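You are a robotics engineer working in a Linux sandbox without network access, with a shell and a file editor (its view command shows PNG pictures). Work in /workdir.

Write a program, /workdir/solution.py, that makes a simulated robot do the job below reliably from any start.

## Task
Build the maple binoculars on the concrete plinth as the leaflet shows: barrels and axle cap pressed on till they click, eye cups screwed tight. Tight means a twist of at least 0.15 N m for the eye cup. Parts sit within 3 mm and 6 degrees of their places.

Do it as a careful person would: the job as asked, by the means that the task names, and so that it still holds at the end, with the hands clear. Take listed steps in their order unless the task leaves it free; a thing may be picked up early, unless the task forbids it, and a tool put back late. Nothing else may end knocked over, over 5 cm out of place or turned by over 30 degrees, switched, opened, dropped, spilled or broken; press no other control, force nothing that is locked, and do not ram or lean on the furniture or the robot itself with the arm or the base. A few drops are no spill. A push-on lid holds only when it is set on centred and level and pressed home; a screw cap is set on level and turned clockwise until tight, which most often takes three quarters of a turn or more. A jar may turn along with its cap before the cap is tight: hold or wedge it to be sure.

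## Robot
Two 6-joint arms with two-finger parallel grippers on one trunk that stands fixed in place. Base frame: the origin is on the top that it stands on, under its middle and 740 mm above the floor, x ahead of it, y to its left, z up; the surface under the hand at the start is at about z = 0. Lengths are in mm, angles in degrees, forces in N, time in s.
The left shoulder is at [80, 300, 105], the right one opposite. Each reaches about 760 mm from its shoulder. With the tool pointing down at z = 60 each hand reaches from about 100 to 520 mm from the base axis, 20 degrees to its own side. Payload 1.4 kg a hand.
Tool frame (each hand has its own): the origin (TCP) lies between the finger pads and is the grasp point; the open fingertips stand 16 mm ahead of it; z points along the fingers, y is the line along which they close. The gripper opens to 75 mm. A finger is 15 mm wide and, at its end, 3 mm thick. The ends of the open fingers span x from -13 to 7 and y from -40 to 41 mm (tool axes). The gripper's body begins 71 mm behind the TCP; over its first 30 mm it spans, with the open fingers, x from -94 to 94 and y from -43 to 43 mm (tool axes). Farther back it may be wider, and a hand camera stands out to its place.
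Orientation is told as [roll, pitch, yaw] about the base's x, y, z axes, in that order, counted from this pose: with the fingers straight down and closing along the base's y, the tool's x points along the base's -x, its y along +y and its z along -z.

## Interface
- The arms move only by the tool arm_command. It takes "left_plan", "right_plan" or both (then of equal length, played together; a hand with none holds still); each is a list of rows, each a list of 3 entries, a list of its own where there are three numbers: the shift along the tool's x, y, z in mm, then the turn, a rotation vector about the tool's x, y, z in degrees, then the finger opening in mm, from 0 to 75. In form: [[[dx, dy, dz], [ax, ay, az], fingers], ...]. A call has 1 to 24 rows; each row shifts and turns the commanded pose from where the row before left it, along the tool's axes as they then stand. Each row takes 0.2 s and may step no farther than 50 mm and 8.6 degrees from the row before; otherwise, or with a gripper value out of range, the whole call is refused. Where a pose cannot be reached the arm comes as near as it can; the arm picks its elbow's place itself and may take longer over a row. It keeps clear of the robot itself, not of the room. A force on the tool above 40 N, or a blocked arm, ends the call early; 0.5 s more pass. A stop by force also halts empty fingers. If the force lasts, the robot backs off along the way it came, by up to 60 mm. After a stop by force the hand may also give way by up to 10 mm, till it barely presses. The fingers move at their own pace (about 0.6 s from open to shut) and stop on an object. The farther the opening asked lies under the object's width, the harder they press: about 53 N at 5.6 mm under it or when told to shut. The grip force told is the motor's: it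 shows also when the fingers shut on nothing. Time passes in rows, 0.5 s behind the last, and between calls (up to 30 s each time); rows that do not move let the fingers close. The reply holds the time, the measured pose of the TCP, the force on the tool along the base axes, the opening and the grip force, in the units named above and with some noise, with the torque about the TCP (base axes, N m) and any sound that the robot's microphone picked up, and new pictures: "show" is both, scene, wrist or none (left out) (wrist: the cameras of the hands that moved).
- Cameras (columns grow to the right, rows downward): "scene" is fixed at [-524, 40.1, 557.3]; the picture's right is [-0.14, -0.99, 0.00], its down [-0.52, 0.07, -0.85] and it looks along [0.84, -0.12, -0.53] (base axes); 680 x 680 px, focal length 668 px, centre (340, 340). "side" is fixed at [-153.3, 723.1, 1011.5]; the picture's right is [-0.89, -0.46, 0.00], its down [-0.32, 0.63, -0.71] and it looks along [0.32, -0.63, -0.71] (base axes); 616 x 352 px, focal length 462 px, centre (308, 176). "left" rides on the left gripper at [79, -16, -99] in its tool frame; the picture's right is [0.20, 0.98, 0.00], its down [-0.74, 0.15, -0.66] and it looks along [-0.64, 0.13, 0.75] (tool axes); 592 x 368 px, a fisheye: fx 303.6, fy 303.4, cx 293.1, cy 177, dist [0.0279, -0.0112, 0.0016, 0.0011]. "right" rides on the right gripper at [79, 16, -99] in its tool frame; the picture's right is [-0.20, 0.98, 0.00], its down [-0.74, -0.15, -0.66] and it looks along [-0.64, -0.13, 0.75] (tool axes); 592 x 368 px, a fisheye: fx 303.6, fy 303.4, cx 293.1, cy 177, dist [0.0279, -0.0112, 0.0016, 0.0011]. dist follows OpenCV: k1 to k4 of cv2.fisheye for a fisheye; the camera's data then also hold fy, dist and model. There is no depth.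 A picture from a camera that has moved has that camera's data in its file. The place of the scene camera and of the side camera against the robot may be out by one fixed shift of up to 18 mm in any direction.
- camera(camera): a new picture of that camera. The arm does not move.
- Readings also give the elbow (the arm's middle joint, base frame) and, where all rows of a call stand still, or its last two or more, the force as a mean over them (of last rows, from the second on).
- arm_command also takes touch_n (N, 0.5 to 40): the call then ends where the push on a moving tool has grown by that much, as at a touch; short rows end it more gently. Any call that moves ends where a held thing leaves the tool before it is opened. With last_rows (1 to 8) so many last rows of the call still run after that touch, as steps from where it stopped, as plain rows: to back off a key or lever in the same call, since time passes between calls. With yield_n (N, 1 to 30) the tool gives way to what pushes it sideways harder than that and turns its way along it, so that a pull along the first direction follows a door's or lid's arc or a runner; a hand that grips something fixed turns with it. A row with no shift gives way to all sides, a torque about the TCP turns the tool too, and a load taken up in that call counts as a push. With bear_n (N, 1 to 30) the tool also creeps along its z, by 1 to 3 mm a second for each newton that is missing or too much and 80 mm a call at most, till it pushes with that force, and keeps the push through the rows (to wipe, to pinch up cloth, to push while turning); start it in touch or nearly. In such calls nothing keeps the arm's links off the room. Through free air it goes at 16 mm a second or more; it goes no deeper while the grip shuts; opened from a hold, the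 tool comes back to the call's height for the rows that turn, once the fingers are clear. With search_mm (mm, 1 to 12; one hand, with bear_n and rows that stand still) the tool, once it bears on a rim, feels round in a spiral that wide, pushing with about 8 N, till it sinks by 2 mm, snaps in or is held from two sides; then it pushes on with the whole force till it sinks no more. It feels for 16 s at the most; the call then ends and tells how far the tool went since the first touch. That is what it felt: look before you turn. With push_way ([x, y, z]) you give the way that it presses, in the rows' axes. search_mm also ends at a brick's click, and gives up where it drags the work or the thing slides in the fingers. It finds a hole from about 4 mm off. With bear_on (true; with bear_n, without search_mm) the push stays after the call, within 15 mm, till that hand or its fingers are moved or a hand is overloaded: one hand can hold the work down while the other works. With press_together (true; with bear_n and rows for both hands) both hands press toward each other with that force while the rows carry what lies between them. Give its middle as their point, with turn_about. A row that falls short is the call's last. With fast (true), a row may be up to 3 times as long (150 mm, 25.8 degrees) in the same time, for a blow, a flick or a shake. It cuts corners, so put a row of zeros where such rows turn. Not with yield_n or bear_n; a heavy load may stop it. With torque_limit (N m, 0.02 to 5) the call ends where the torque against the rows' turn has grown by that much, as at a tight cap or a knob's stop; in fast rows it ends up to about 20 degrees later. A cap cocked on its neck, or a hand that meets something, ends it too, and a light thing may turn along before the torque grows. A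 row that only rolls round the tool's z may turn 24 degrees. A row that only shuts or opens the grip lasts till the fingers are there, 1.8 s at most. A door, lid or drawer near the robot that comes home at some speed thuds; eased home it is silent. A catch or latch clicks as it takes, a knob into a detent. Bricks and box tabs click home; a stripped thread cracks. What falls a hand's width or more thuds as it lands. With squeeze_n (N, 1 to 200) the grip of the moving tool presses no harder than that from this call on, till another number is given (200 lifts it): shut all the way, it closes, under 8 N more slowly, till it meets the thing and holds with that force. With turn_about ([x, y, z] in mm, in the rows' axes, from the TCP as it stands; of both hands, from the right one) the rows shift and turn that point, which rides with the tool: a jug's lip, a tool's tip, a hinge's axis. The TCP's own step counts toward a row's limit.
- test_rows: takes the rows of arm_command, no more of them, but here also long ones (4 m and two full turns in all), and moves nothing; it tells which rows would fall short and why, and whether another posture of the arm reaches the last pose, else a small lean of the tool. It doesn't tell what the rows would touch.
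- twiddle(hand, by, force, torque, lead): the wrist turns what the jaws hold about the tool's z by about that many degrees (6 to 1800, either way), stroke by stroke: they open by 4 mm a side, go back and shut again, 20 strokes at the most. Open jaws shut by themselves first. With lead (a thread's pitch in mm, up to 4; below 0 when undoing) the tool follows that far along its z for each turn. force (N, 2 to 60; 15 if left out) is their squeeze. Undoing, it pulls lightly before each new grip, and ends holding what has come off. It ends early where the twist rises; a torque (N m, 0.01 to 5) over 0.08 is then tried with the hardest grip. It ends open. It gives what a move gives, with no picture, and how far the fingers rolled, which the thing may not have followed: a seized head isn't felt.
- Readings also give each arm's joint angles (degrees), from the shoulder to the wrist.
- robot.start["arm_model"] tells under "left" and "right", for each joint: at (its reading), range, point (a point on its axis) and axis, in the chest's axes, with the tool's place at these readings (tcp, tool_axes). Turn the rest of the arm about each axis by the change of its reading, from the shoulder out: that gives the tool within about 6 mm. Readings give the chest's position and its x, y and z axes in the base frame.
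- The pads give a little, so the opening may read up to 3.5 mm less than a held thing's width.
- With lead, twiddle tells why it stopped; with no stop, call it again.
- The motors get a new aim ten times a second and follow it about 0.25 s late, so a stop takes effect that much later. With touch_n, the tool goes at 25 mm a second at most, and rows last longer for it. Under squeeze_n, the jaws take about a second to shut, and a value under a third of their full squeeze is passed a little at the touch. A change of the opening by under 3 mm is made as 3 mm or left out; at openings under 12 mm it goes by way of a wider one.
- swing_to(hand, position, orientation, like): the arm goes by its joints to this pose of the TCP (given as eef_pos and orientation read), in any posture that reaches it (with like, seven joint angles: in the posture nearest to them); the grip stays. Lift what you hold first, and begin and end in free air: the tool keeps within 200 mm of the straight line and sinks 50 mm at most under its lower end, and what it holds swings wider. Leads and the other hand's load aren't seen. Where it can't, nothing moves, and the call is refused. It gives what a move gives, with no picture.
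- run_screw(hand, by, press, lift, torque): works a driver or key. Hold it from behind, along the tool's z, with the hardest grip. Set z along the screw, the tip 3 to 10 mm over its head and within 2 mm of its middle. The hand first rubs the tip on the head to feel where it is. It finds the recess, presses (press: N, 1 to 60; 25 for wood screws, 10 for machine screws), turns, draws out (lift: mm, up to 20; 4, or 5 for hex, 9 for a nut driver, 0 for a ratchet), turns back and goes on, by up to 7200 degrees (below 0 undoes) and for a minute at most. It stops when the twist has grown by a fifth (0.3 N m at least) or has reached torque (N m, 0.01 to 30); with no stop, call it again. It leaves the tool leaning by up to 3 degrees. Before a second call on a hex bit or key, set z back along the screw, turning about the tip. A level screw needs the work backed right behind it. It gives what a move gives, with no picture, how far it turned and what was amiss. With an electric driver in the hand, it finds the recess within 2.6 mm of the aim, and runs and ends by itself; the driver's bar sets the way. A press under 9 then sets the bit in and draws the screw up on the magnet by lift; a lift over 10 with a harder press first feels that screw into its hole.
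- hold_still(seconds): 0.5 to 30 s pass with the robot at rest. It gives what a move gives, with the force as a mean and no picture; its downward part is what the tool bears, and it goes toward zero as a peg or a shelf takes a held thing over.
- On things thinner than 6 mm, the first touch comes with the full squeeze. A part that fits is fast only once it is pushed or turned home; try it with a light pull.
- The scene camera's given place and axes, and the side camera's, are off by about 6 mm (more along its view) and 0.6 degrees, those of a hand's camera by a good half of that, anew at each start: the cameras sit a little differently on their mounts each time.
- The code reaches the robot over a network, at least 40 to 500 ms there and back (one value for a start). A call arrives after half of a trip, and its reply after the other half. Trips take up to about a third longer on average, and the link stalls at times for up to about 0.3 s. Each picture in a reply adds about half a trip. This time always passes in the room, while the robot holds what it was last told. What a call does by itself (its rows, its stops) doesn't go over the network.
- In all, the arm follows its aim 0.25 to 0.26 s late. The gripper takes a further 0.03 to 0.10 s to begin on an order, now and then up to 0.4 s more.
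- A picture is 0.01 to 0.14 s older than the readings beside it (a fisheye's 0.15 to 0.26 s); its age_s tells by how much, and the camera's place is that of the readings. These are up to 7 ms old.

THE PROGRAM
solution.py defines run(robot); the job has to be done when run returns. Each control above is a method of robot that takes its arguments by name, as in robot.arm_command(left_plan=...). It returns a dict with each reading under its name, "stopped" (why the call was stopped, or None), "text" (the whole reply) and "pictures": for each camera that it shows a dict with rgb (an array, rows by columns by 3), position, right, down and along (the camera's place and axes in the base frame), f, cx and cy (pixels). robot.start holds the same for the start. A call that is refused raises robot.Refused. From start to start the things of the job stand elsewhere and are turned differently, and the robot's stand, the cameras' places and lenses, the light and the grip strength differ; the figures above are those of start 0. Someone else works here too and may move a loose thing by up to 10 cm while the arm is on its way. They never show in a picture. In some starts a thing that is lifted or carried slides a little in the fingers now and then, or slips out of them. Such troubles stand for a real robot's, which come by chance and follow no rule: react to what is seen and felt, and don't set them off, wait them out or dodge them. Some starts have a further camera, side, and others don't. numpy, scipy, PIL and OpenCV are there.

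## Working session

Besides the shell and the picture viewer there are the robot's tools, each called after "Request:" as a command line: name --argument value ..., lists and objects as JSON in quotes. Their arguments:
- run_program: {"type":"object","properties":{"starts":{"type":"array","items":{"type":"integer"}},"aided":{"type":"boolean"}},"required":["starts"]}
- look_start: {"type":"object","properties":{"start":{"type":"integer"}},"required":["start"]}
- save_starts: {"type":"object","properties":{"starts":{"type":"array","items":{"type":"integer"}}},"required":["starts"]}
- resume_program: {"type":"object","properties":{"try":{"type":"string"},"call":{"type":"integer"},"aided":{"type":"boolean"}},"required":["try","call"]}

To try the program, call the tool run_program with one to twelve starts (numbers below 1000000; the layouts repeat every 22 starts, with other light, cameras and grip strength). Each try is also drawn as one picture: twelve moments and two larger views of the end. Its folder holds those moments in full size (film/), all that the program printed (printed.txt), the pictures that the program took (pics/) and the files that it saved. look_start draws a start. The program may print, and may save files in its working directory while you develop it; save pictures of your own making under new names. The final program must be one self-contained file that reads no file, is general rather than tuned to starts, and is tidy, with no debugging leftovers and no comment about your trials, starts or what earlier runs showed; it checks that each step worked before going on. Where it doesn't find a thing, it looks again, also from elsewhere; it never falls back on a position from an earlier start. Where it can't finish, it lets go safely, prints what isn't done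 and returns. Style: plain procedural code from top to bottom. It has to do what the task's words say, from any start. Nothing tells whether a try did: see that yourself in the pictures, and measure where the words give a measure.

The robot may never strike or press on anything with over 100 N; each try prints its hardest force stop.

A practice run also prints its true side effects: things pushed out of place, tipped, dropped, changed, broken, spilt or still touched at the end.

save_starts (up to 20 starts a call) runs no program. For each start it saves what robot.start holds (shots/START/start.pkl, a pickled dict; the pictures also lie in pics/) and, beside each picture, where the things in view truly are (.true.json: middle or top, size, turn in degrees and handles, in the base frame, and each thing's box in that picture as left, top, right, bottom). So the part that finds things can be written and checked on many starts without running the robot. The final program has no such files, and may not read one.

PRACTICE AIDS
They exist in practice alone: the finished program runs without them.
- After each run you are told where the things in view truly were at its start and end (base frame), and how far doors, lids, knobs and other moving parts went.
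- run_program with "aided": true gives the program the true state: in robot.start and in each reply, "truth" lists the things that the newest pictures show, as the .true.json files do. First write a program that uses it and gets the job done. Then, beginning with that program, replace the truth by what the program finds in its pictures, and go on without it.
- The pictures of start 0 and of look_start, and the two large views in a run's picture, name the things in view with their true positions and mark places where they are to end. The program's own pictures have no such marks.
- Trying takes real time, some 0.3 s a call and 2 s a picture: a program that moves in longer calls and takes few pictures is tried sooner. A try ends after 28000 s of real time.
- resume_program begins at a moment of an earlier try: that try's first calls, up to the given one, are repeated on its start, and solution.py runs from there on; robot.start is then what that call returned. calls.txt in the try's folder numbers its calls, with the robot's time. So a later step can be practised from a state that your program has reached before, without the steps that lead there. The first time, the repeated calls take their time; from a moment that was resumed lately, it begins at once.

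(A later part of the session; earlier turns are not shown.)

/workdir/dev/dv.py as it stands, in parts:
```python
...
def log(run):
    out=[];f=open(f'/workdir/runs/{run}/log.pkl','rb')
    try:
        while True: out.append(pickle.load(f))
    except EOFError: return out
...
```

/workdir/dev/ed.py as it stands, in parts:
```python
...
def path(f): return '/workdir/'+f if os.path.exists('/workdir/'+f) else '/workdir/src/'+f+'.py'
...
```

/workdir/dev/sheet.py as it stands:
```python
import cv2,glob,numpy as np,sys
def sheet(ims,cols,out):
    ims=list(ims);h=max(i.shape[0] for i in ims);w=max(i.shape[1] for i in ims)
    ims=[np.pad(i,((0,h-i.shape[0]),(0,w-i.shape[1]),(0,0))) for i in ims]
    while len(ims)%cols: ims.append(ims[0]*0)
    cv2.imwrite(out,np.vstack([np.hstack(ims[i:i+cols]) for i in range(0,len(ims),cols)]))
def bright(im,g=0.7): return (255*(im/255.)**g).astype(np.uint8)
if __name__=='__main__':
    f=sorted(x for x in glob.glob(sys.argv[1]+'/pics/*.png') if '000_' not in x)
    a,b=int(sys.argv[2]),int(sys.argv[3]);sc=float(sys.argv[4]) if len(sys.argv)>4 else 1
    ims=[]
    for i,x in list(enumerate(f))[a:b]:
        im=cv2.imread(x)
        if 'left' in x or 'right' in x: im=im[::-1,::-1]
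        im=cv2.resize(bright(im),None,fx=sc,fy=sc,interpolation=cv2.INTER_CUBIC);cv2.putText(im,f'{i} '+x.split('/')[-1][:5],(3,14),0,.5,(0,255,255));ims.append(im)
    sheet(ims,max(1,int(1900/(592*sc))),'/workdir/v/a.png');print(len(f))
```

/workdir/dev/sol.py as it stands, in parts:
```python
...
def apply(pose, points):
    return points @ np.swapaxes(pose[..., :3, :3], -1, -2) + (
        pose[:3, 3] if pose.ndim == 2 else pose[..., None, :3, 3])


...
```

```bash
cd /workdir; sed -n '647,652p' runs/031_start1/calls.txt | cut -c1-700; ls runs/031_start1; cat dev/hooks.py | head -120
```

```text
647 1259.4 s arm_command
648 1261.5 s arm_command
649 1263.6 s arm_command
650 1265.0 s arm_command
651 1270.4 s arm_command
652 1270.9 s camera
calls.txt
film
film.png
inch.pkl
log.pkl
log.txt
ov
pics
printed.txt
solution.py
"""Development hooks: wraps functions of the solution's namespace for logging. Not part of the final program."""
import sys,pickle,time,json,os,traceback;sys.path.insert(0,'/workdir/dev')
from dv import *
import types,builtins
class Budget(Exception): pass
class NS:
    def __init__(s,g): s.__dict__=g
def out(*a): print(*a,file=open('log.txt','a'))
class Proxy:
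    def __init__(s,robot): s._r=robot;s.start=robot.start;s.n=0;s.pics=0;s.clock=robot.start.get('clock',0);s.last=robot.start;s.rgb=None;s.notes=[];s.truth=None
    def __getattr__(s,name):
        f=getattr(s._r,name)
        if name=='Refused': return f
        def call(**kw):
            s.n+=1
            try: r=f(**kw)
            except Exception as e: out('   #%d %s REFUSED %s'%(s.n,name,e));s.notes.append('#%d refused %s'%(s.n,str(e)[:80]));raise
            pickle.dump((s.n,name,kw,{k:v for k,v in r.items() if k!='pictures'}),open('log.pkl','ab'))
            if 'clock' in r: s.clock=r['clock'];s.last=r
            if name=='camera': s.pics+=1;s.pic=list(r['pictures'].values())[0];s.rgb=s.pic['rgb'];s.truth=r.get('truth')
            ex=[l for l in r['text'].split('\n') if l and not l.startswith(('left_','right_','clock','chest','right joints','left joints','picture','Picture','truth'))]
            if name not in('camera',) and (ex or r['stopped']):
                t='#%d %s %s'%(s.n,r['stopped'] or '',' | '.join(ex)[:300]);out('   !!',t)
                if 'leant' in t or r['stopped']: s.notes.append(t[:120])
            return r
        return call
SKIP=('robot',)
def install(g,robot,save=True,trace=()):
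    S=NS(g);P=Proxy(robot);t0=time.time();H=types.SimpleNamespace(S=S,P=P,tag='',looks=0,verbose=True,out=out,depth=0)
    def say(*a): out('[%d]'%P.n+' '*H.depth,*a)
    H.say=say
    def snap(name):
        d={k:v for k,v in vars(S.job).items() if k not in SKIP}
        forms={id(v):k for k,v in list(S.SHAPES.items())+[(k,v) for k,v in g.items() if isinstance(v,types.SimpleNamespace) and hasattr(v,'layers')]}
        class Pk(pickle.Pickler):
            def persistent_id(s,o): return forms.get(id(o))
        os.makedirs('st',exist_ok=True);Pk(open(f'st/{P.n:04d}_{name}.pkl','wb')).dump((P.n,d))
    H.snap=snap
    def load(path):
        class Un(pickle.Unpickler):
            def persistent_load(s,k): return S.SHAPES.get(k) or g[k]
        n,d=Un(open(glob.glob('/workdir/runs/'+path+'*')[0],'rb')).load();vars(S.job).clear();vars(S.job).update(d);S.job.robot=P;P.n=n
        for t in S.job.fixtures+S.job.leaflet: t.built=True
        for k,v in dict(failed_grips=[],last_place=None,planned=[]).items(): vars(S.job).setdefault(k,v)
        for a in S.job.arms.values():
            if not hasattr(a,'lead'): a.lead=S.LEAD_MEAN.copy();a.lead_doubt=np.diag(S.LEAD_SPREAD.ravel()**2);a.sent=None if a.aim is None else S.chain(a.base,a.aim)[6];a.kick=np.array([S.KICK,S.KICK])
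    H.load=load
    def resume():
        def miss(p):
            run,name=p.split('/st/');r=[x[3] for x in log(run) if x[0]<=int(name[:4]) and 'right_joint angles' in x[3]][-1]
            return sum(np.abs(np.subtract(r[k],robot.start[k])).sum() for k in('right_joint angles','left_joint angles'))
        p=min(open('/workdir/dev/resume.txt').read().split(),key=miss);out('resumed',p,miss(p));load(p)
    H.resume=resume
    look=g['look']
    def look2(arm,*a,**k):
        H.looks+=1
        if P.n>H.max_calls: raise Budget('dev calls')
        if save:
            pre=dict(arm=arm.name,strain=arm.strain,width=arm.width,errors={n:a_.error.copy() for n,a_ in S.job.arms.items()},doubt=S.job.doubt.astype(np.float32),call=P.n+1,
                     parts=[{**vars(p),'form':None,'holder':p.holder and p.holder.name} for p in S.job.parts],mounts={n:a_.mount for n,a_ in S.job.arms.items()})
        h=S.held_by(arm);hp=h and h.pose
        v=look(arm,*a,**k)
        if save:
            os.makedirs('ov',exist_ok=True);pre['pic']={k:x for k,x in P.pic.items() if k!='rgb'};pre['png']=cv2.imencode('.png',P.rgb)[1];pre['truth']=P.truth
            pickle.dump(pre,open('ov/%04d.pkl'%P.n,'wb'))
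            im=overlay(S,v,P.rgb,1.5);cv2.putText(im,'%d %s %s'%(P.n,arm.name,H.tag),(3,14),0,.5,(0,255,255));cv2.imwrite('ov/%04d.jpg'%P.n,im,[1,90])
        t=''
        if h:
            M=np.kron(np.eye(2),S.mount(arm)[:3,:3]);t='HELD lost'
            if h.number in v.seen: t='HELD %d%% step %s'%(100*v.seen[h.number].share,M@v.seen[h.number].step)+(' SLID' if S.norm(S.gap(hp,h.pose))>1e-9 else '')
        if H.verbose: say('look',arm.name[0],len(S.job.parts),t,' '.join('%s%d:%.0f'%(q.name.split()[-1][:3],q.number,100*v.seen[q.number].share) for q in S.job.parts if q.number in v.seen and (q.built or q.number==0 or S.norm(v.seen[q.number].pose[:3,3])<200)))
        return v
    g['look']=look2
    def parts():
        for q in sorted(S.job.parts,key=lambda q:q.name): w=S.world_pose(q);out('   ',q.number,q.name,w[:3,3],'slant %.1f'%S.slant(w),'yaw %.0f'%S.heading(w[:,2 if S.slant(w)>45 else 0]),'built'*q.built)
    H.parts=parts
    def wrap(name,before=None,after=None,snapshot=False):
        if name not in g: return
        f=g[name]
        def w(*a,**k):
            if snapshot: snap(name)
            if before: say(name,before(*a,**k))
            H.depth+=1
            try: r=f(*a,**k)
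            finally: H.depth-=1
            if after: say(name,'->',after(r,*a,**k))
            return r
        g[name]=w
    H.wrap=wrap
    def rel(arm):
        p=S.held_by(arm);st=getattr(H,'step',None)
        if not p or not st: return ''
        pl,d=S.seat(st);e=S.gap(pl,S.world_pose(p));w=S.world_pose(p);A=cam_axes(arm,pl)
        return 'al/ac %s over-top %.1f over-seat %.1f tilt %s yaw %.1f F %s w %.1f'%(A@e[:2],e[2]-d,e[2],A@w[:2,2]/S.DEG,S.off_seat(p,st)[3],P.last[arm.name+'_force'],arm.width)
    def cam_axes(arm,pl):
        u=S.unit((pl-S.tool_pose(arm)@S.mount(arm))[:2,3]);return np.array([u,[-u[1],u[0]]])
    H.rel=rel
    def st(arm,step,*a,**k): H.step=step;H.tag=step.name;return step.name
    def pk(grip):
        arm,part=grip.arm,grip.part;H.tag='pick '+part.name;H.step=None;T=part.pose@grip.tool
        return '%s %s%d at %s slant %.0f w %.0f cost %.1f tilt %.0f q %s -> %s slant %.0f q %s'%(arm.name,part.name,part.number,part.pose[:2,3].round(),S.slant(part.pose),grip.width,grip.cost,-np.arcsin(T[2,0])/S.DEG,S.solve(S.true_base(arm),T).round(),grip.goal[:3,3].round(),S.slant(grip.goal),S.solve(S.true_base(arm),grip.goal@grip.tool).round())
    wrap('pick',pk,lambda r,grip:'width %.1f in hand off plan %s'%(grip.arm.width,S.gap(S.inv(grip.tool),S.in_hand(grip.part))),True)
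    wrap('move_nearer',lambda step,part:part.name,lambda r,step,part:'%s slant %.1f'%(part.pose[:3,3],S.slant(part.pose)),True)
    wrap('carry_out',lambda step:'=== %d %s cpu %.0f real %.0f'%(step.number,step.name,time.process_time(),time.time()-t0),lambda r,step:'PLACED %s %s slant %.1f'%(step.name,S.off_seat(step.part,step),S.slant(step.part.pose)) if r else '',True)
    wrap('label_sign',None,lambda r,v:'%.1f'%r)
    wrap('screw_tight',lambda p:'',None,True);wrap('best_stroke',None,lambda r,p:'%s tilt %d yaws %s cost %.1f'%(r.arm.name,r.tilt,r.yaws[[0,-1]],r.cost))
    wrap('turn_through',None,lambda r,arm,p:'felt %s w %.1f grip %s'%(np.array(r),arm.width,P.last[arm.name+'_grip_force']))
    wrap('search',lambda *a,**k:str(S.lacking()));wrap('set_aside',lambda a:'',None,True);wrap('survey',None,lambda r:(H.parts(),'')[1])
    H.budget=3;H.max_calls=1800
    def print2(*a):
        say('PRINT',*a);builtins.print(P.n,*a)
        if 'Trying again' in str(a[0]):
            H.budget-=1
            if H.budget==0: raise Budget('dev budget')
    g['print']=print2
    wrap('put_on',st,None,True)
    wrap('engage',st,lambda r,arm,*a,**k:rel(arm),True)
    wrap('line_up',None,lambda r,arm,step,spin,o:'PECK want %s got %s yaw %.2f %.2f'%(*[cam_axes(arm,S.seat(step)[0])@S.seat(step)[0][:2,:2]@x[:2] for x in(o,r)],o[3],r[3]))
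    for n in('dip','slide_home','press_home'): wrap(n,None,lambda r,arm,*a,**k:rel(arm)+' %s'%(r or ''))
    f_settle=g['settle']
```

```bash
cd /workdir; cat > /tmp/d1.py <<'E'
import sys;sys.path.insert(0,'/workdir/dev')
from dv import *
from scipy.spatial.transform import Rotation as R
np.set_printoptions(precision=2,suppress=True,linewidth=200)
L=log('031_start1')
D=np.diag([-1,1,-1.])
def pose(r):
    T=np.eye(4);T[:3,:3]=R.from_euler('xyz',r['right_orientation'],degrees=True).as_matrix()@D;T[:3,3]=r['right_eef_pos'];return T
def step(row,h):
    d=np.array(row[0]);r=np.array(row[1])
    if h=='r1': d=d.round(1);r=r.round(1)
    if h=='r2': d=d.round(2);r=r.round(2)
    if h=='d1': d=d.round(1)
    T=np.eye(4);T[:3,:3]=R.from_rotvec(r,degrees=True).as_matrix()
    T[:3,3]=d if h not in('after','mid') else R.from_rotvec(r*(1 if h=='after' else .5),degrees=True).apply(d)
    return T
C={}
for n,name,kw,r in L:
    if n>802: break
    if name!='arm_command': continue
    rows=kw['right_plan']
    if not C:
        if n>=644: C={h:pose(r) for h in('exact','r1','r2','d1','after','mid')}
        continue
    for h in C:
        for row in rows: C[h]=C[h]@step(row,h)
    if len(rows)>20:
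        M=pose(r);print(n,len(rows),' | '.join('%s %s %s'%(h,M[:3,3]-C[h][:3,3],R.from_matrix(M[:3,:3]@C[h][:3,:3].T).as_rotvec(degrees=True) if h in('exact','r1') else '') for h in C))
for n,name,kw,r in L:
    if n in (647,651): print(kw);print(r['text'])
E
python3 /tmp/d1.py
```

```text
651 22 exact [-0.43  0.35 -0.69] [0.38 0.01 0.35] | r1 [-0.53  0.23 -0.36] [ 0.57 -0.34  0.58] | r2 [-0.4   0.33 -0.67]  | d1 [-0.53  0.24 -0.38]  | after [-1.16 -0.33 -1.95]  | mid [-0.79  0.02 -1.32] 
658 22 exact [ 1.05 -0.77 -0.25] [ 0.17  0.07 -0.03] | r1 [ 1.23 -0.82  0.36] [ 0.71 -0.59  0.62] | r2 [ 1.06 -0.78 -0.24]  | d1 [ 1.22 -0.77  0.35]  | after [-0.15 -1.96 -2.87]  | mid [ 0.46 -1.35 -1.57] 
664 22 exact [-0.49 -0.74 -1.73] [0.19 0.22 0.02] | r1 [-0.27 -0.53 -0.77] [ 0.97 -0.65  1.35] | r2 [-0.48 -0.73 -1.68]  | d1 [-0.32 -0.51 -0.77]  | after [-1.14 -0.37 -7.68]  | mid [-0.8  -0.54 -4.73] 
670 22 exact [-1.13 -0.52 -2.03] [0.33 0.31 0.21] | r1 [-0.56 -0.07 -0.89] [ 1.47 -0.84  2.11] | r2 [-1.11 -0.51 -2.  ]  | d1 [-0.62 -0.04 -0.89]  | after [-0.97  1.56 -9.75]  | mid [-1.03  0.54 -5.92] 
679 22 exact [-0.75 -0.71 -2.38] [0.37 0.18 0.43] | r1 [ 0.04 -0.26 -0.88] [ 1.78 -1.34  2.8 ] | r2 [-0.73 -0.69 -2.35]  | d1 [-0.06 -0.18 -0.88]  | after [  3.08   3.43 -14.03]  | mid [ 1.19  1.39 -8.26] 
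691 22 exact [-1.25 -0.08 -1.28] [0.54 0.22 0.22] | r1 [-0.09  0.52  0.33] [ 2.17 -1.71  3.03] | r2 [-1.24 -0.07 -1.26]  | d1 [-0.19  0.66  0.34]  | after [ 10.21   7.44 -16.41]  | mid [ 4.52  3.71 -8.92] 
701 22 exact [-1.87 -1.01 -2.63] [0.44 0.21 0.27] | r1 [-0.53 -0.21 -0.67] [ 2.36 -1.94  3.53] | r2 [-1.85 -1.   -2.63]  | d1 [-0.69 -0.03 -0.62]  | after [ 10.58   7.53 -18.95]  | mid [  4.41   3.3  -10.86] 
710 22 exact [-2.24 -0.62 -2.5 ] [ 0.34 -0.03  0.29] | r1 [-0.58  0.14 -0.41] [ 2.5  -2.65  3.8 ] | r2 [-2.2  -0.58 -2.49]  | d1 [-0.76  0.36 -0.35]  | after [ 11.46   8.16 -21.29]  | mid [  4.67   3.83 -11.98] 
719 22 exact [-2.57 -0.11 -2.73] [0.52 0.14 0.52] | r1 [-0.58  0.6  -0.48] [ 2.96 -2.78  4.43] | r2 [-2.52 -0.08 -2.75]  | d1 [-0.77  0.88 -0.38]  | after [ 12.3    9.96 -26.  ]  | mid [  4.91   4.98 -14.45] 
730 22 exact [-2.55 -1.13 -2.56] [0.42 0.24 0.18] | r1 [-0.16 -0.57 -0.38] [ 3.18 -3.03  4.54] | r2 [-2.51 -1.11 -2.54]  | d1 [-0.37 -0.21 -0.27]  | after [ 18.47  11.32 -30.42]  | mid [  8.     5.16 -16.59] 
743 22 exact [-2.2  -1.48 -3.02] [0.33 0.02 0.21] | r1 [ 0.43 -0.87 -0.75] [ 3.05 -3.48  5.18] | r2 [-2.15 -1.48 -2.98]  | d1 [ 0.12 -0.46 -0.6 ]  | after [ 29.3   12.93 -39.25]  | mid [ 13.6    5.8  -21.25] 
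752 22 exact [-3.15 -0.79 -3.09] [0.54 0.23 0.38] | r1 [-0.14 -0.22 -0.62] [ 3.51 -3.47  5.74] | r2 [-3.08 -0.77 -3.03]  | d1 [-0.48  0.23 -0.47]  | after [ 32.8   17.96 -44.42]  | mid [ 14.88   8.66 -23.88] 
761 22 exact [-3.05 -0.45 -4.04] [ 0.49 -0.03  0.46] | r1 [ 0.21  0.02 -1.49] [ 3.65 -3.9   6.32] | r2 [-2.98 -0.42 -4.04]  | d1 [-0.12  0.52 -1.36]  | after [ 37.32  22.59 -50.61]  | mid [ 17.2   11.15 -27.47] 
778 22 exact [-4.02 -1.28 -3.65] [0.55 0.26 0.16] | r1 [-0.13 -1.04 -1.  ] [ 4.34 -3.65  6.36] | r2 [-3.92 -1.24 -3.65]  | d1 [-0.48 -0.46 -0.84]  | after [ 39.65  25.02 -53.82]  | mid [ 17.89  11.96 -28.89] 
789 22 exact [-4.8  -0.92 -3.76] [ 0.35 -0.02  0.16] | r1 [-0.2  -0.67 -1.14] [ 4.19 -4.16  6.84] | r2 [-4.68 -0.9  -3.77]  | d1 [-0.65 -0.06 -0.93]  | after [ 40.78  29.67 -55.46]  | mid [ 18.07  14.48 -29.77] 
{'right_plan': [[[8.848820653646072, 4.669168424560553, 6.083602445602736], [2.4084658216175017, 1.9354812586329742, 5.2495947762114845], 0.0], [[0.2696348900922345, 0.7344764470905716, 0.2602795960976323], [2.4054955090062813, -0.019056287921423623, 4.468492607161469], 0.0], [[0.24880684598031166, 0.6803677039297895, 0.21027940692005131], [2.4135767391179326, -0.018250823157399673, 4.442482697124665], 0.0], [[0.21473738048905489, 0.6258514371590422, 0.15811392948617708], [2.4225356944558367, -0.020522764725970782, 4.416884615696462], 0.0], [[0.16697026824027716, 0.5736458853116915, 0.10476282972508955], [2.431554535297477, -0.026311623413514968, 4.392465594015093], 0.0], [[0.10587331758893015, 0.5266598867661401, 0.051117752467291666], [2.43968903690405, -0.035732046038610445, 4.369926481253367], 0.0]]}
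clock: 1259.4
left_eef_pos: [205.3, 304.6, 168.3]
left_orientation: [1.3, -4.7, -1.8]
left_force: [0.2, -0.8, 0.5]
left_wrist_torque: [-0.04, -0.01, 0.02]
left_gripper_width: 66.2
left_grip_force: 0.1
left_joint angles: [0.1, -21.3, 0.0, 111.2, 85.3, 91.2, -1.7]
left_elbow: [-15.9, 300.0, 351.1]
right_eef_pos: [355.5, -192.9, 206.4]
right_orientation: [-1.1, -28.4, 36.5]
right_force: [5.4, 0.1, 9.1]
right_wrist_torque: [-0.06, 0.09, 0.13]
right_gripper_width: 27.8
right_grip_force: 11.3
right_joint angles: [18.2, -4.7, 0.0, 92.1, 65.0, 82.5, -16.2]
right_elbow: [59.1, -300.1, 368.1]
right joints allow a turn about the tool's z of: [140.0, -110.0]
chest position: [0.1, 0.1, 105.0]
chest axes: [[1.0, 0.0, 0.0], [0.0, 1.0, 0.0], [0.0, 0.0, 1.0]]
{'right_plan': [[[3.5820727920536797, 7.525779980116354, -4.003008590715414], [-2.488485507064685, -0.34264459280232645, 2.646189807313947], 43.0], [[-4.334422084999346, -6.6919683104661, 2.6840905826734485], [-1.8321871537201904, 0.018604703296718938, -5.181230962842116], 43.0], [[0.048435566568912236, -0.28468686604254856, 0.19593166157892128], [-2.4831311788883257, -0.010547732362170478, -4.319003563522085], 43.0], [[0.037202289144318, -0.2851586201663423, 0.18200311695638405], [-2.4866224026507395, -0.011607213414548786, -4.321986984787974], 43.0], [[0.02602530479248344, -0.28645851486004403, 0.16719774922895425], [-2.4896668205813324, -0.013075196135940804, -4.3250333518661135], 43.0], [[0.015287357387535394, -0.28834532068191265, 0.15155524909954643], [-2.492232382066371, -0.014793997525677156, -4.3280902451264724], 43.0], [[0.005255120402125613, -0.2905049831244071, 0.13511191172050196], [-2.4943305072734505, -0.016626671496487284, -4.331111368166249], 43.0], [[-0.003934031208189026, -0.292588048231579, 0.11790883432539356],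 [-2.496002843888271, -0.018465361200311795, -4.3340570870660455], 43.0], [[-0.012270730558498144, -0.2942470462675715, 0.09999754164704555], [-2.497308133937582, -0.020234139882161054, -4.336894711292866], 43.0], [[-0.019860407160081195, -0.2951701681277541, 0.08144281763090078], [-2.4983106710482956, -0.021887547292139847, -4.339598559374834], 43.0], [[2.8164943383251853, -0.22370612413590152, 1.091576402433894], [-2.69391014180962, 2.974004081209096, -4.258333324626655], 43.0], [[-0.018778539657660076, -0.2640363270646162, 0.07238886911837028], [-2.5409188221990555, -0.02289501319059461, -4.321469157878389], 43.0], [[-0.015234571568669253, -0.2618608505990778, 0.07117041966735371], [-2.541922704446089, -0.022737341533898496, -4.32336287010245], 43.0], [[-0.011705538956761075, -0.2584705720095144, 0.06941888129912854], [-2.5430831419190527, -0.02253685186489699, -4.3249079312086955], 43.0], [[-0.008480005568543447, -0.25383780330412264, 0.0671545794564139], [-2.5444094477322277, -0.022349061578343002, -4.326104414353807], 43.0], [[-0.00588832573996001, -0.2480309013467945, 0.06440875375602673], [-2.5458912206595357, -0.022233731315420398, -4.326959315262039], 43.0], [[-0.00427704041081256, -0.24123570285121332, 0.06121817317793443], [-2.5474970682241, -0.022249596561501595, -4.327488745967134], 43.0], [[-0.0039718246546271985, -0.23376612406741515, 0.05761838116629292], [-2.549174955755112, -0.02244842037962818, -4.327720098734461], 43.0], [[-0.005232323632327507, -0.22605746870846133, 0.05363760941435203], [-2.5508547247525963, -0.022868848350350843, -4.3276935609338665], 43.0], [[0.0, 0.0, 0.0], [0.0, 0.0, 0.0], 43.0], [[0.0, 0.0, 0.0], [0.0, 0.0, 0.0], 43.0], [[-1.154657458621415, 0.27727619193865394, -0.4946962514325719], [1.5447846064757325, -0.1771165510275621, -0.20241492420544763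], 43.0]]}
clock: 1270.4
left_eef_pos: [205.3, 304.6, 168.3]
left_orientation: [1.3, -4.7, -1.8]
left_force: [0.2, 0.2, 0.5]
left_wrist_torque: [-0.01, 0.0, 0.02]
left_gripper_width: 66.2
left_grip_force: 0.0
left_joint angles: [0.1, -21.3, 0.0, 111.2, 85.3, 91.2, -1.7]
left_elbow: [-15.9, 300.0, 351.1]
right_eef_pos: [357.3, -192.9, 205.9]
right_orientation: [0.5, -28.3, 65.1]
right_force: [-2.2, -0.7, -2.1]
right_wrist_torque: [0.01, -0.03, 0.01]
right_gripper_width: 42.9
right_grip_force: 0.1
right_joint angles: [14.0, 1.3, 0.0, 85.3, 75.1, 68.0, -47.7]
right_elbow: [85.0, -294.1, 369.0]
right joints allow a turn about the tool's z of: [180.0, -70.0]
chest position: [0.1, 0.1, 105.0]
chest axes: [[1.0, 0.0, 0.0], [0.0, 1.0, 0.0], [0.0, 0.0, 1.0]]
```

```bash
cd /workdir; cat > /tmp/d2.py <<'E'
import sys;sys.path.insert(0,'/workdir/dev')
from dv import *
from scipy.spatial.transform import Rotation as R
import sol as S
np.set_printoptions(precision=2,suppress=True,linewidth=200)
D=np.diag([-1,1,-1.])
def pose(p,o):
    T=np.eye(4);T[:3,:3]=R.from_euler('xyz',o,degrees=True).as_matrix()@D;T[:3,3]=p;return T
def step(row,h):
    d=np.array(row[0]);r=np.array(row[1])
    if h!='exact': d=d.round(1)
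    if h=='d1r2': r=r.round(2)
    T=np.eye(4);T[:3,:3]=R.from_rotvec(r,degrees=True).as_matrix();T[:3,3]=d
    return T
for run in('028_start1','028_start21','028_start8'):
    C={};res={h:[] for h in('exact','d1','d1r2')};ns=[]
    for n,name,kw,r in log(run):
        if name=='swing_to' and kw['hand']=='right': C={h:pose(kw['position'],kw['orientation']) for h in res};print(run,'anchor',n)
        if name!='arm_command' or 'right_plan' not in kw or not C: continue
        for h in C:
            for row in kw['right_plan']: C[h]=C[h]@step(row,h)
        if r['stopped']: C={};continue
        M=pose(r['right_eef_pos'],r['right_orientation']);ns.append(n)
        for h in C: res[h].append(np.r_[M[:3,3]-C[h][:3,3],R.from_matrix(M[:3,:3]@C[h][:3,:3].T).as_rotvec(degrees=True)])
    for h in res:
        a=np.array(res[h]);print(run,h,*[np.median(b,0) for b in np.array_split(a,4)],sep='\n     ')
E
python3 /tmp/d2.py
```

```text
028_start1 anchor 1
028_start1 anchor 427
028_start1
     exact
     [-0.95 -0.38 -1.68 -0.08  0.36  0.07]
     [-1.84 -0.29 -2.98  0.1   0.58  0.16]
     [-1.64 -0.84 -2.69 -0.03  0.48  0.14]
     [-0.46 -2.98 -2.8  -0.16  0.71  0.03]
028_start1
     d1
     [-0.74  0.1  -1.33 -0.08  0.36  0.07]
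     [-1.21  0.5  -2.62  0.1   0.58  0.16]
     [-1.18  0.33 -2.29 -0.03  0.48  0.14]
     [-1.07 -0.66 -2.65 -0.16  0.71  0.03]
028_start1
     d1r2
     [-0.61  0.05 -1.4  -0.12  0.27  0.01]
     [-1.27  0.15 -2.33  0.01  0.43  0.03]
     [-0.87  0.19 -2.03 -0.12  0.3  -0.  ]
     [-1.42 -0.88 -2.56 -0.27  0.49 -0.  ]
028_start21 anchor 1
028_start21
     exact
     [-0.95  0.09 -1.14 -0.08  0.23 -0.12]
     [-1.02  0.8  -2.15 -0.1   0.26 -0.19]
     [-0.86  1.53 -2.53 -0.01  0.21 -0.2 ]
     [ 0.88  1.36 -2.9  -0.24  0.38 -0.2 ]
028_start21
     d1
     [-0.93 -0.34 -1.59 -0.08  0.23 -0.12]
     [-1.51 -0.77 -2.12 -0.1   0.26 -0.19]
     [-1.65 -0.28 -1.94 -0.01  0.21 -0.2 ]
     [-1.23 -1.   -2.98 -0.24  0.38 -0.2 ]
028_start21
     d1r2
     [-0.47 -0.2  -1.23 -0.01  0.23  0.  ]
     [-1.29 -0.53 -1.44 -0.06  0.29 -0.03]
     [-1.13  0.22 -1.5  -0.05  0.22 -0.02]
     [-0.89 -0.66 -2.55 -0.2   0.42 -0.02]
028_start8 anchor 1
028_start8 anchor 56
028_start8 anchor 59
028_start8
     exact
     [-0.46  0.01 -1.32 -0.    0.15 -0.03]
     [-0.5   0.19 -1.72 -0.17  0.31 -0.13]
     [-0.03  2.55 -3.81  0.34  0.18 -0.04]
     [-3.94 -2.07 -0.12 -0.02  0.1  -1.83]
028_start8
     d1
     [-0.46  0.08 -1.39 -0.    0.15 -0.03]
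     [-0.31  0.02 -1.71 -0.17  0.31 -0.13]
     [ 0.58  2.2  -4.11  0.34  0.18 -0.04]
     [-3.4  -2.15 -0.56 -0.02  0.1  -1.83]
028_start8
     d1r2
     [-0.55  0.14 -1.38 -0.02  0.15  0.01]
     [-0.39  0.22 -1.62 -0.14  0.32 -0.1 ]
     [ 0.7   2.29 -4.12  0.41  0.19 -0.03]
     [-3.08 -2.15 -0.53  0.07  0.1  -1.84]
```

```bash
cd /workdir; cat src/2_arm.py; sed -n 1,120p src/1_base.py
```

```text
# ---------------------------------------------------------------- the arms

JOINT_AXES = (2, 1, 1, 1, 0, 2)
LINKS = [shift(), shift(20, 0, 105.1), shift(0, 0, 264), shift(-60, 0, 245.05), shift(0, 0, 74), shift()]
TOOL = shift(44, 0, 166.3)
DOWN = turn(1, 180)
LOWEST = np.array([-148, -88, 26, -88, -88, -118])  # a straighter elbow than this cannot be steered
HIGHEST = np.array([148, 118, 175, 88, 88, 118])

STIFFNESS = np.array([1.4, 1.4, 1.4, 0.175, 0.175, 0.175])  # N m for each degree that a joint trails its command
GIVE = np.array([0.35, 0.05, 0.04, 0.07, 0.11, 0.1])  # and how far the link then trails its reading

# What lies between an arm's readings and its true pose: where its base stands, the joints' zeros,
# their sag under load, a rest that is new in each picture, and how the camera sits on its mount.
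ERRORS = 30
BASE, ZERO, FLEX, JITTER, MOUNT = (slice(i, i + 6) for i in range(0, ERRORS, 6))
ERROR_MEAN = np.r_[np.zeros(12), 0, 0.05, 0, 0.57, 1.0, 0, np.zeros(12)]
ERROR_SPREAD = np.array([6, 6, 6, 0.5, 0.5, 0.01,
                         1, 1, 1.5, 2.5, 2.5, 2.5,
                         0.01, 0.06, 0.1, 0.3, 0.5, 0.01,
                         0.06, 0.04, 0.05, 0.1, 0.1, 0.1,
                         2, 2, 2, 0.35, 0.35, 0.35])


def chain(base, joints):
    """The poses of the six links and of the tool, for one posture or an array of them."""
    poses = []
    for j, (link, axis) in enumerate(zip(LINKS, JOINT_AXES)):
        base = base @ link @ turn(axis, joints[..., j])
        poses.append(base)
    return np.stack(poses + [base @ TOOL], -3)


def solve(base, tool):
    """The joint angles for a tool pose, or for an array of them; NaN where the arm is too short."""
    wrist = inv(base) @ tool @ inv(TOOL)
    x, y, z = (wrist[..., i, 3] for i in range(3))
    swivel = np.arctan2(y, x) / DEG
    hand = turn(2, -swivel) @ wrist
    pitch = np.arctan2(hand[..., 0, 2], hand[..., 2, 2]) % (2 * np.pi)
    out = np.hypot(x, y) - 20 - 74 * np.sin(pitch)
    up = z - 105.1 - 74 * np.cos(pitch)
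    upper, fore = 264, np.hypot(60, 245.05)
    cosine = (out ** 2 + up ** 2 - upper ** 2 - fore ** 2) / (2 * upper * fore)
    bend = np.arccos(np.where(np.abs(cosine) <= 1, cosine, np.nan))
    shoulder = np.arctan2(out, up) - np.arctan2(fore * np.sin(bend), upper + fore * cosine)
    elbow = bend + np.arctan2(60, 245.05)
    return np.stack([swivel * DEG, shoulder, elbow, pitch - shoulder - elbow,
                     np.arcsin(-np.clip(hand[..., 1, 2], -1, 1)),
                     np.arctan2(hand[..., 1, 0], hand[..., 1, 1])], -1) / DEG


def joint_axes(poses):
    return np.stack([poses[..., j, :3, axis] for j, axis in enumerate(JOINT_AXES)], -2)


def jacobian(poses, point):
    """How a point on the hand shifts and turns for a degree of each joint."""
    axes = joint_axes(poses)
    return np.vstack([np.cross(axes, point - poses[:6, :3, 3]).T * DEG, axes.T])


def loads(joints):
    """The torque of the arm's weight on each joint, in N m."""
    poses = chain(np.eye(4), joints)
    at = poses[..., :6, :3, 3]
    hand = (poses[..., 5, :, :] @ [8, 0, 70, 1])[..., None, :3]
    centres = np.concatenate([(at[..., :4, :] + at[..., 1:5, :]) / 2, at[..., 4:5, :], hand], -2)
    weights = 9.81 * np.array([0, 1.2, 1.0, 0.4, 0.4, 0.6])[:, None]
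    carried = np.triu(np.ones((6, 6)))
    moments = carried @ (centres * weights) - at * (carried @ weights)
    return (np.cross(moments, -UP) * joint_axes(poses)).sum(-1) / 1000


def true_base(arm):
    return nudge(arm.base, arm.error[BASE])


def joint_error(arm, read):
    return arm.error[ZERO] + arm.error[FLEX] * loads(read) + arm.error[JITTER]


def posture(arm):
    """The joint angles as they truly stand."""
    return arm.read + joint_error(arm, arm.read)


def tool_pose(arm, joints=None):
    return chain(true_base(arm), posture(arm) if joints is None else joints)[..., 6, :, :]


def mount(arm):
    return nudge(arm.mount, arm.error[MOUNT])


def slack(arm, joints):
    """How far the postures are from the nearest joint limit."""
    read = joints - arm.error[ZERO]
    return np.nan_to_num(np.minimum(read - LOWEST, HIGHEST - read).min(-1), nan=-99)


def pointing(yaw, tilt):
    """The tool with level closing line, its fingers leaning by tilt towards the heading yaw."""
    return turn(2, yaw) @ turn(1, -np.asarray(tilt)) @ DOWN


# ---------------------------------------------------------------- the shape of the hand

# Cuts through a finger: z, x of its back, and its inner and outer face counted from the half opening.
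FINGER = np.array([(16, -5.5, 0, 2.7), (-10.8, -29, 1.2, 7.6), (-33, -48, 2.1, 16.7), (-58, -80, 3, 27)])
FINGER_FRONT = 7


def convex(corners):
    return Record(corners=corners, faces=np.unique(ConvexHull(corners).equations.round(4), axis=0))


def finger_piece(cuts, side):
    return convex(np.vstack([grid([back, FINGER_FRONT], [side * inner, side * outer], [z])
                             for z, back, inner, outer in cuts]))


FINGER_PIECES = [(side, finger_piece(cuts, side)) for side in (-1, 1) for cuts in (FINGER[:2], FINGER[1:])]
HAND_PIECES = FINGER_PIECES + [(0, convex(grid([-10, 14], [-66, 66], [-100, -58])))]


def balls_along(start, end, radius, side=0, spacing=None):
    """Rows of x, y, z, radius, and the side of the finger that they move with."""
    count = int(np.ceil(norm(np.subtract(end, start)) / (spacing or radius))) + 1
    return np.c_[np.linspace(start, end, count), np.tile([radius, side], (count, 1))]


def finger_balls(side):
    rows = []
    for z in (14.6, 11, 6, 0, -7, -15, -25, -36, -48, -58):
        back, inner, outer = (np.interp(-z, -FINGER[:, 0], FINGER[:, i]) for i in (1, 2, 3))
        radius, y = (outer - inner) / 2, side * (outer + inner) / 2
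        rows.append(balls_along((back + radius, y, z), (FINGER_FRONT - radius, y, z), radius, side, 2 * radius + 1.5))
    return np.vstack(rows)


def hand_balls(camera):
    body = [balls_along((x, -42, -80), (x, 42, -80), 24, spacing=28) for x in (-72, -40, -8)]
    return np.vstack([finger_balls(-1), finger_balls(1)] + body + [
        balls_along((-44, 0, -120), (-44, 0, -166), 42), balls_along(camera, camera, 22),
        balls_along((0, camera[1], -130), (60, camera[1], -112), 14, spacing=20)])


LINK_BALLS = {1: balls_along((0, 0, 70), (0, 0, 230), 40),
              2: np.vstack([balls_along((0, 0, 0), (-55, 0, 25), 60), balls_along((-60, 0, 65), (-60, 0, 245), 40)]),
              3: np.vstack([balls_along((0, 0, 37), (0, 0, 74), 40), balls_along((-35, 0, 74), (-60, 0, 74), 38)])}
"""Builds the maple binoculars on the concrete plinth, as the leaflet shows.

The hand cameras find the parts by colour and outline. Every picture is matched
against edge models of the parts, and one Kalman filter keeps both the parts'
poses and the errors of the arms' readings. Each part is then gripped, measured
in the hand, lined up over its place, put on, and checked.

Lengths are in mm, angles in degrees, forces in N. A pose is a 4 x 4 matrix.
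"""
import itertools
from types import SimpleNamespace as Record

import cv2
import numpy as np
from numpy.linalg import inv, norm
from scipy.linalg import block_diag
from scipy.spatial import ConvexHull

DEG = np.pi / 180
UP = np.array([0.0, 0.0, 1.0])
job = Record()  # all that is known about the robot and the table; filled by begin()


class Trouble(Exception):
    """A step has not worked."""


# ---------------------------------------------------------------- poses

def rotation(vector):
    return cv2.Rodrigues(np.array(vector, float) * DEG)[0]


def rotvec(matrix):
    return cv2.Rodrigues(np.ascontiguousarray(matrix[:3, :3]))[0].ravel() / DEG


def shift(x=0.0, y=0.0, z=0.0):
    pose = np.eye(4)
    pose[:3, 3] = x, y, z
    return pose


def turn(axis, angle):
    """The pose, or array of poses, turned about axis 0, 1 or 2."""
    angle = np.asarray(angle, float) * DEG
    i, j = (axis + 1) % 3, (axis + 2) % 3
    pose = np.zeros(angle.shape + (4, 4))
    pose[..., axis, axis] = pose[..., 3, 3] = 1
    pose[..., i, i] = pose[..., j, j] = np.cos(angle)
    pose[..., j, i] = np.sin(angle)
    pose[..., i, j] = -np.sin(angle)
    return pose


def apply(pose, points):
    return points @ np.swapaxes(pose[..., :3, :3], -1, -2) + (
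        pose[:3, 3] if pose.ndim == 2 else pose[..., None, :3, 3])


def nudge(pose, step):
    """The pose shifted by step[:3] and turned about its own origin by step[3:]."""
    moved = pose.copy()
    moved[:3, 3] += step[:3]
    moved[:3, :3] = rotation(step[3:]) @ pose[:3, :3]
    return moved


def gap(start, end):
    """The step that nudges start into end."""
    return np.r_[end[:3, 3] - start[:3, 3], rotvec(end[:3, :3] @ start[:3, :3].T)]


def lever(offset):
    """Maps a step of a body to the step of its point at this offset."""
    matrix = np.eye(6)
    matrix[:3, 3:] = np.cross(np.eye(3), offset).T * DEG
    return matrix


def unit(vectors):
    return vectors / (norm(vectors, axis=-1, keepdims=True) + 1e-12)


def wrap(angle, period=360):
    return (angle + period / 2) % period - period / 2


def heading(vector):
    return np.arctan2(vector[1], vector[0]) / DEG


def slant(pose):
    """The angle between the pose's z and the vertical."""
    return np.arccos(np.clip(pose[2, 2], -1, 1)) / DEG


def grid(*axes):
    return np.stack(np.meshgrid(*axes, indexing="ij"), -1).reshape(-1, len(axes)).astype(float)


# ---------------------------------------------------------------- the shapes of the parts

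AROUND = turn(2, np.arange(1, 360, 2))[:, :2, 0]
CHAMFER = 0.4


def solid(z0, z1, r0, r1=None, x=(0, 0), y=0, narrow=0.0, holes=(), chamfers=(CHAMFER, CHAMFER)):
    """A layer of a part: all within a radius of a flat core, less round holes (x, radius).

    The radius goes from r0 at the bottom to r1 at the top, and loses narrow per mm of x.
    The outer edges at the bottom and at the top lose the chamfers.
    """
    return Record(z0=z0, z1=z1, r0=r0, r1=r0 if r1 is None else r1, x0=x[0], x1=x[1], y=y,
                  narrow=narrow, holes=holes, chamfers=chamfers)


def side_distance(layer, points):
    x, y, z = points[..., 0], np.abs(points[..., 1]), points[..., 2]
    core = np.minimum(np.maximum(x - 1.08 * layer.narrow * y, layer.x0), layer.x1)
```

```bash
cd /workdir; cat src/7_hand.py src/9_run.py
```

```text
# ---------------------------------------------------------------- ways to hold a part

PINCH = shift(0.7, 0, 10)  # the point between the pads that is put on a part's axis
ALL_ROUND = np.arange(0, 360, 15)
TILTS = (-42, -36, -30, -24, -12, 0, 10, 17, 25, 35, 44, 49)


def site(width, tips, x=0, yaws=ALL_ROUND, cost=0):
    """A place to grip an upright part: its width there, the fingertips' height, and the ways the hand may face."""
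    return Record(width=width, tips=tips, x=x, yaws=yaws, cost=cost)


SITES = {
    "lens hood": [site(56, 13)],
    "lens": [site(41, 6.5)],
    "barrel": [site(15.8, 55)],
    "bridge": [site(42, 2, yaws=(0, 180)), site(6.6, 35, cost=4)],
    "prism housing": [site(48, 10, yaws=(0, 180)), site(6.6, 38, x=20, cost=4)],
    "yoke": [site(30.2, 2, x=x, yaws=(0, 180), cost=abs(x) / 8) for x in (0, -14, 14, -29, 29)],
    "focus ring": [site(26.4, 2.5)],
    "dioptre ring": [site(26.4, 2.5)],
    "axle cap": [site(16.2, 3)],
    "long eyepiece": [site(24.2, 8)],
    "short eyepiece": [site(24.2, 3)],
    "eye cup": [site(31, 8)],
}


def lies(pose):
    return slant(pose) > 45


def lying_pose(form, x, y, yaw):
    return shift(x, y, form.lying[1]) @ turn(2, yaw) @ turn(1, form.lying[0])


def site_tools(place, yaws, tilts):
    """Tool poses, in the part's axes, with the lowest corner of the fingertips at the site's height."""
    tools = shift(place.x) @ pointing(yaws, tilts) @ inv(PINCH)
    tools[..., 2, 3] += place.tips + 6 * np.cos(tilts * DEG) + 6.3 * np.abs(np.sin(tilts * DEG))
    return tools


def grips(part, pose):
    """The ways to grip a part that rests at this pose, in groups of one width: tool poses in the part's axes."""
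    if lies(pose):
        rolls, yaws, tilts = grid((-30, -15, 0, 15, 30), (0, 180), np.arange(-40, 56, 6)).T
        z = 16 if part.name == "barrel" else part.form.height / 2
        level = inv(pose) @ shift(*apply(pose, z * UP)) @ turn(2, heading(pose[:, 2]))
        width = -2 * side_distance(next(layer for layer in part.form.layers if layer.z1 > z), z * UP)
        return [Record(tools=turn(2, rolls) @ level @ pointing(yaws, tilts) @ inv(PINCH), width=width,
                       tilts=tilts, cost=(rolls / 20) ** 2)]
    groups = []
    for place in SITES[part.name]:
        yaws, tilts = grid(place.yaws, TILTS).T
        groups.append(Record(tools=site_tools(place, yaws, tilts), width=place.width, tilts=tilts,
                             cost=place.cost + ((tilts - 10) / 20) ** 2))
    return groups


def wide(width):
    return min(width + 18, 75)


def away(tools):
    """The direction in which the hand comes and goes."""
    return unit(UP - tools[..., :3, 2])


def hand_cost(arm, tools, opening, rise=0, ignore=()):
    """How awkward it is for the hand to stand at these poses, to leave them, and to come down on them by rise.

    At the top of the rise it may lean by a few degrees.
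    """
    poses = np.stack([tools] * 4)
    poses[1:, :, 2, 3] += np.array([3, 3, 3 + rise])[:, None]
    poses[2, :, :3, 3] += 20 * away(tools)
    joints = solve(true_base(arm), poses)
    margins, room = slack(arm, joints), np.zeros(len(tools))
    margin = (margins + np.array([0, 0, 4, 4])[:, None]).min(0)
    for stage in joints[1:4 if rise else 3]:
        fine = np.flatnonzero((margin > 2) & (room >= 0))
        if len(fine):
            clear = clearance(arm, stage[fine], opening, ignore, laden=False)
            room[fine] = np.where(clear < 3, -1, np.maximum(room[fine], 20 / np.maximum(clear, 3)))
    return np.where((margin > 2) & (room >= 0), room + 25 / np.maximum(margin, 2), np.inf)


def holds(part, pose, ignore=()):
    """The grips by which the arms can take a part from this pose, each with its cost."""
    found = []
    for arm, group in itertools.product(job.arms.values(), grips(part, pose)):
        tools = pose @ group.tools
        cost = group.cost + hand_cost(arm, tools, wide(group.width), ignore=[part, *ignore])
        for tool in job.failed_grips:
            cost += 8 * np.exp(-norm((tools - tool)[:, :3] * [2, 2, 2, 0.03], axis=(1, 2)))
        order = [i for i in np.argsort(cost) if np.isfinite(cost[i])]
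        if not part.form.period and not lies(pose):
            order = list({group.tilts[i]: i for i in order[::-1]}.values())
        if order:
            found.append(Record(arm=arm, tools=group.tools[order], cost=cost[order], width=group.width))
    return found


def cheapest(options):
    return min((option for option in options if option), key=lambda option: option.cost, default=None)


def best_grip(part, ways, goals, rise=0, ignore=()):
    """Of these ways to take a part, the easiest that also takes it to one of the goals; or None."""
    options = []
    for way in ways:
        tools = (goals[:, None] @ way.tools).reshape(-1, 4, 4)
        cost = hand_cost(way.arm, tools, way.width + 10, rise, [part, *ignore]).reshape(len(goals), -1) + way.cost
        cost += np.array([(slant(goal) / 15) ** 2 * (not lies(goal)) for goal in goals])[:, None]
        goal, tool = np.unravel_index(cost.argmin(), cost.shape)
        if np.isfinite(cost.min()):
            options.append(Record(part=part, arm=way.arm, tool=way.tools[tool], width=way.width, goal=goals[goal],
                                  cost=cost.min() + (way.arm is not job.working)))
    return cheapest(options)


# ---------------------------------------------------------------- taking and leaving

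def in_hand(part):
    """A held part's pose in the tool's axes."""
    return mount(part.holder) @ part.pose


def lead_point(arm):
    """The point of the hand that matters: the held part's origin, or the pinch of the fingers."""
    return in_hand(held_by(arm)) if held_by(arm) else PINCH


def straight(arm, goal, pace=4):
    """The postures that take the hand's lead point straight to a pose."""
    return glide(arm, posture(arm), lead_point(arm), goal, pace)


def way_off(arm, joints, ignore=()):
    """Postures that lead from these joints into free air, or as far as there is room."""
    tool = tool_pose(arm, joints)
    direction = UP if held_by(arm) else away(tool)
    path = glide(arm, joints, lead_point(arm), shift(*120 * direction) @ tool @ lead_point(arm), 10.1)
    room = clearance(arm, np.vstack([joints, path]), arm.opening, ignore, laden=False)
    free = (clearance(arm, path, arm.opening) > ROOM + 6) & (lowest(arm, path) > TALLEST_PART + 10)
    cramped = room[2:] < min(room[:2].min() - 1, 8)
    return path[:np.argmax(np.r_[free[:-1] | cramped, True]) + 1]


def way_to(arm, goal, ignore=()):
    """Postures that take the hand's lead point from free air to just short of a pose."""
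    joints = solve(true_base(arm), goal @ inv(lead_point(arm)))
    if slack(arm, joints) < -8:
        raise Trouble(f"the {arm.name} arm does not reach")
    return way_off(arm, glide(arm, joints, lead_point(arm), goal, 10)[-1], ignore)[::-1]


def leave(arm):
    """Takes the hand from where it has worked into free air."""
    free_move(arm, way_off(arm, posture(arm)))


def sight(arm, part, within_mm=12):
    """Looks at a part, which has to be where it is thought to be."""
    before = part.pose
    job.last_place = before[:3, 3]
    view = look(arm)
    if not known(part) or part.number not in view.seen and colour_share(view, part, seen_pose(view, part), "table") > 0.15:
        forget(part)
        raise Trouble(f"the {part.name} is not where it was")
    if norm(gap(before, part.pose)[:3]) > within_mm:
        raise Trouble(f"the {part.name} has moved")


def weighing(axes, tolerances):
    """Weights for a miss, from tolerances along and about these axes."""
    return block_diag(axes[:3, :3].T, axes[:3, :3].T) / np.array(tolerances, float)[:, None]


def surround(grip):
    """Brings the open fingers round a part."""
    arm, part = grip.arm, grip.part
    tool = part.pose @ grip.tool
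    drive(arm, straight(arm, shift(z=1.5) @ tool @ PINCH))
    if settle(arm, PINCH, tool @ PINCH, weighing(turn(2, heading(tool[:, 1])), [1.5, 1.2, 0.9, 1.5, 1.2, 2])) > 4:
        raise Trouble(f"the hand does not get round the {part.name}")


def pick(grip):
    """Grips a part, measures how it sits in the hand, and lifts it."""
    arm, part = grip.arm, grip.part
    job.failed_grips.append(part.pose @ grip.tool)
    take_over(arm)
    arm.opening = wide(grip.width)
    travel(arm, way_to(arm, part.pose @ grip.tool @ PINCH, [part])[0])
    sight(arm, part)
    free_move(arm, way_to(arm, part.pose @ grip.tool @ PINCH, [part]))
    sight(arm, part)
    surround(grip)
    set_fingers(arm, 0)
    if not grip.width - 5 < arm.width < grip.width + 2:
        add_doubt(part, [5, 5, 0, 0, 0, 10])
        set_fingers(arm, wide(grip.width))
        raise Trouble(f"the grip on the {part.name} has failed")
    job.failed_grips.pop()
    arm.opening = max(grip.width - 10, 0)
    tool = tool_pose(arm)
    part.pose = shift(*tool[:2, 1] * (tool[:3, 1] @ (tool - part.pose @ grip.tool)[:3, 3])) @ part.pose
    add_doubt(part, [1, 1, 0.1, 0.7, 0.7, 3])
    view = look(arm)
    by_state = seen_by_state(view, part)
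    doubt = by_state @ job.doubt @ by_state.T
    part.pose, part.holder, part.width, part.planned = seen_pose(view, part), arm, arm.width, grip.goal @ grip.tool
    set_doubt(part.slot, np.zeros(6))
    job.doubt[part.slot, part.slot] = doubt
    leave(arm)


def check_hold(arm):
    """Looks, and makes sure that the part is still in the hand."""
    part = held_by(arm)
    if arm.width < part.width - 3:
        job.dropped.add(part.name)
        job.last_place = world_pose(part)[:3, 3]
        forget(part)
        raise Trouble(f"the {part.name} has slipped out")
    return look(arm)


def let_go(arm, pose, spreads):
    """Opens the hand. The part is expected to come to rest at this pose."""
    part = held_by(arm)
    part.pose, part.holder = pose, None
    reset_doubt(part, spreads)
    set_fingers(arm, part.width + 12)


def touch_down(part, pose):
    """The pose lowered or raised till the part touches the table."""
    return shift(z=-apply(pose, part.form.skin)[:, 2].min()) @ pose


def put_down(arm):
    """Sets the held part on the table as planned. A part that leans a little rights itself."""
    part = held_by(arm)

    def lowered():
        return touch_down(part, part.planned @ in_hand(part))

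    travel(arm, way_to(arm, lowered())[0])
    check_hold(arm)
    free_move(arm, way_to(arm, lowered()))
    check_hold(arm)
    for _ in range(3):
        height = apply(world_pose(part), part.form.skin)[:, 2].min()
        if height > 0.7:
            drive(arm, straight(arm, shift(z=-height - 2) @ world_pose(part)))
    pose = world_pose(part)
    if lies(pose):
        rest = lying_pose(part.form, *pose[:2, 3], heading(pose[:, 2]))
    else:
        rest = shift(*pose[:2, 3]) @ turn(2, heading(pose[:, 0]))
    scatter = 3 + abs(slant(pose) - slant(rest)) / 3
    let_go(arm, rest, [scatter, scatter, 0.15, 0.15, 0.15, scatter])
    leave(arm)
    sight(arm, part, 30)


# ---------------------------------------------------------------- the job

MOST_PARTS = 20


def begin(robot):
    start = robot.start
    vars(job).clear()
    vars(job).update(robot=robot, arms={}, parts=[], leaflet=[], planned=[], dropped=set(), table_colour={}, working=None,
                     walls=np.array([[1.0, 0, -2000]]), surveyed=False, steps=[], failed_grips=[], last_place=None,
                     doubt=np.zeros((2 * ERRORS + 6 * MOST_PARTS,) * 2), random=np.random.default_rng(0))
    job.fixtures = [fixture(POST, shift()), fixture(POLE, shift(z=55) @ turn(1, -19))]
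    for i, (name, y) in enumerate((("right", -300), ("left", 300))):
        model = start["arm_model"][name]
        left, _, right = np.linalg.svd(np.array(model["tool_axes"]).T)
        tool = shift(*model["tcp"]) @ shift(z=105.1)
        tool[:3, :3] = left @ right
        camera = inv(tool) @ picture_pose(start["pictures"][name])
        arm = Record(name=name, base=shift(60, y), mount=camera, balls=hand_balls(camera[:3, 3]),
                     slot=slice(ERRORS * i, ERRORS * (i + 1)), error=ERROR_MEAN.copy(), lead=LEAD_MEAN.copy(),
                     kick=np.array([KICK, KICK]), aim=None, read=np.zeros(6), told=np.zeros(6), opening=75.0)
        set_doubt(arm.slot, ERROR_SPREAD)
        job.arms[name] = arm
        job.fixtures.append(fixture(ARM_BASE, arm.base))
    take_readings(start)
    for arm in job.arms.values():
        arm.view = new_view(start["pictures"][arm.name], arm.name)


def loose(step):
    return [part for part in named(step.name) if not part.built]


def awkward():
    """The first step whose part cannot be taken straight to its seat, with that part; or None."""
    taken = []
    for step in job.steps:
        parts = [part for part in loose(step) if all(part is not other for other in taken)]
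        grip = cheapest(grip_for(step, part, part.pose) for part in parts)
        if not grip:
            return step, parts[0]
        taken.append(grip.part)


def prepare():
    """Stands a barrel up or moves an awkward part, before the work is tall. Tells whether all is ready."""
    found = awkward()
    if found:
        move_nearer(*found)
    return not found


def carry_out(step):
    """Does the next thing towards a step. Tells whether the step is done."""
    if not step.part:
        grip = cheapest(grip_for(step, part, part.pose) for part in loose(step))
        if not grip:
            move_nearer(step, loose(step)[0])
            return False
        pick(grip)
        put_on(grip.arm, step)
    if step.name in SCREWED:
        screw_tight(step.part)
    step.done = True
    return True


def free_hand():
    """Takes the working hand clear and puts down what it holds."""
    arm = job.working
    if arm:
        leave(arm)
        if held_by(arm):
            check_hold(arm)
            set_aside(arm)


def persist(action, *arguments):
    """Repeats an action till it is done, and sets things straight after each trouble."""
    troubles, upset = 0, False
    for _ in range(30):
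        try:
            if upset:
                free_hand()
            upset = False
            if lacking():
                search([], job.last_place)
            if action(*arguments):
                return
        except (Trouble, job.robot.Refused) as trouble:
            print(f"Trying again: {trouble}.")
            troubles, upset = troubles + 1, True
            if troubles == 7:
                break
    raise Trouble("too many tries have failed")


def run(robot):
    begin(robot)
    try:
        survey()
        job.steps = leaflet_steps(named("plinth")[0])
        persist(prepare)
        for step in job.steps:
            persist(carry_out, step)
    except (Trouble, robot.Refused) as trouble:
        print(f"Stopping: {trouble}.")
```

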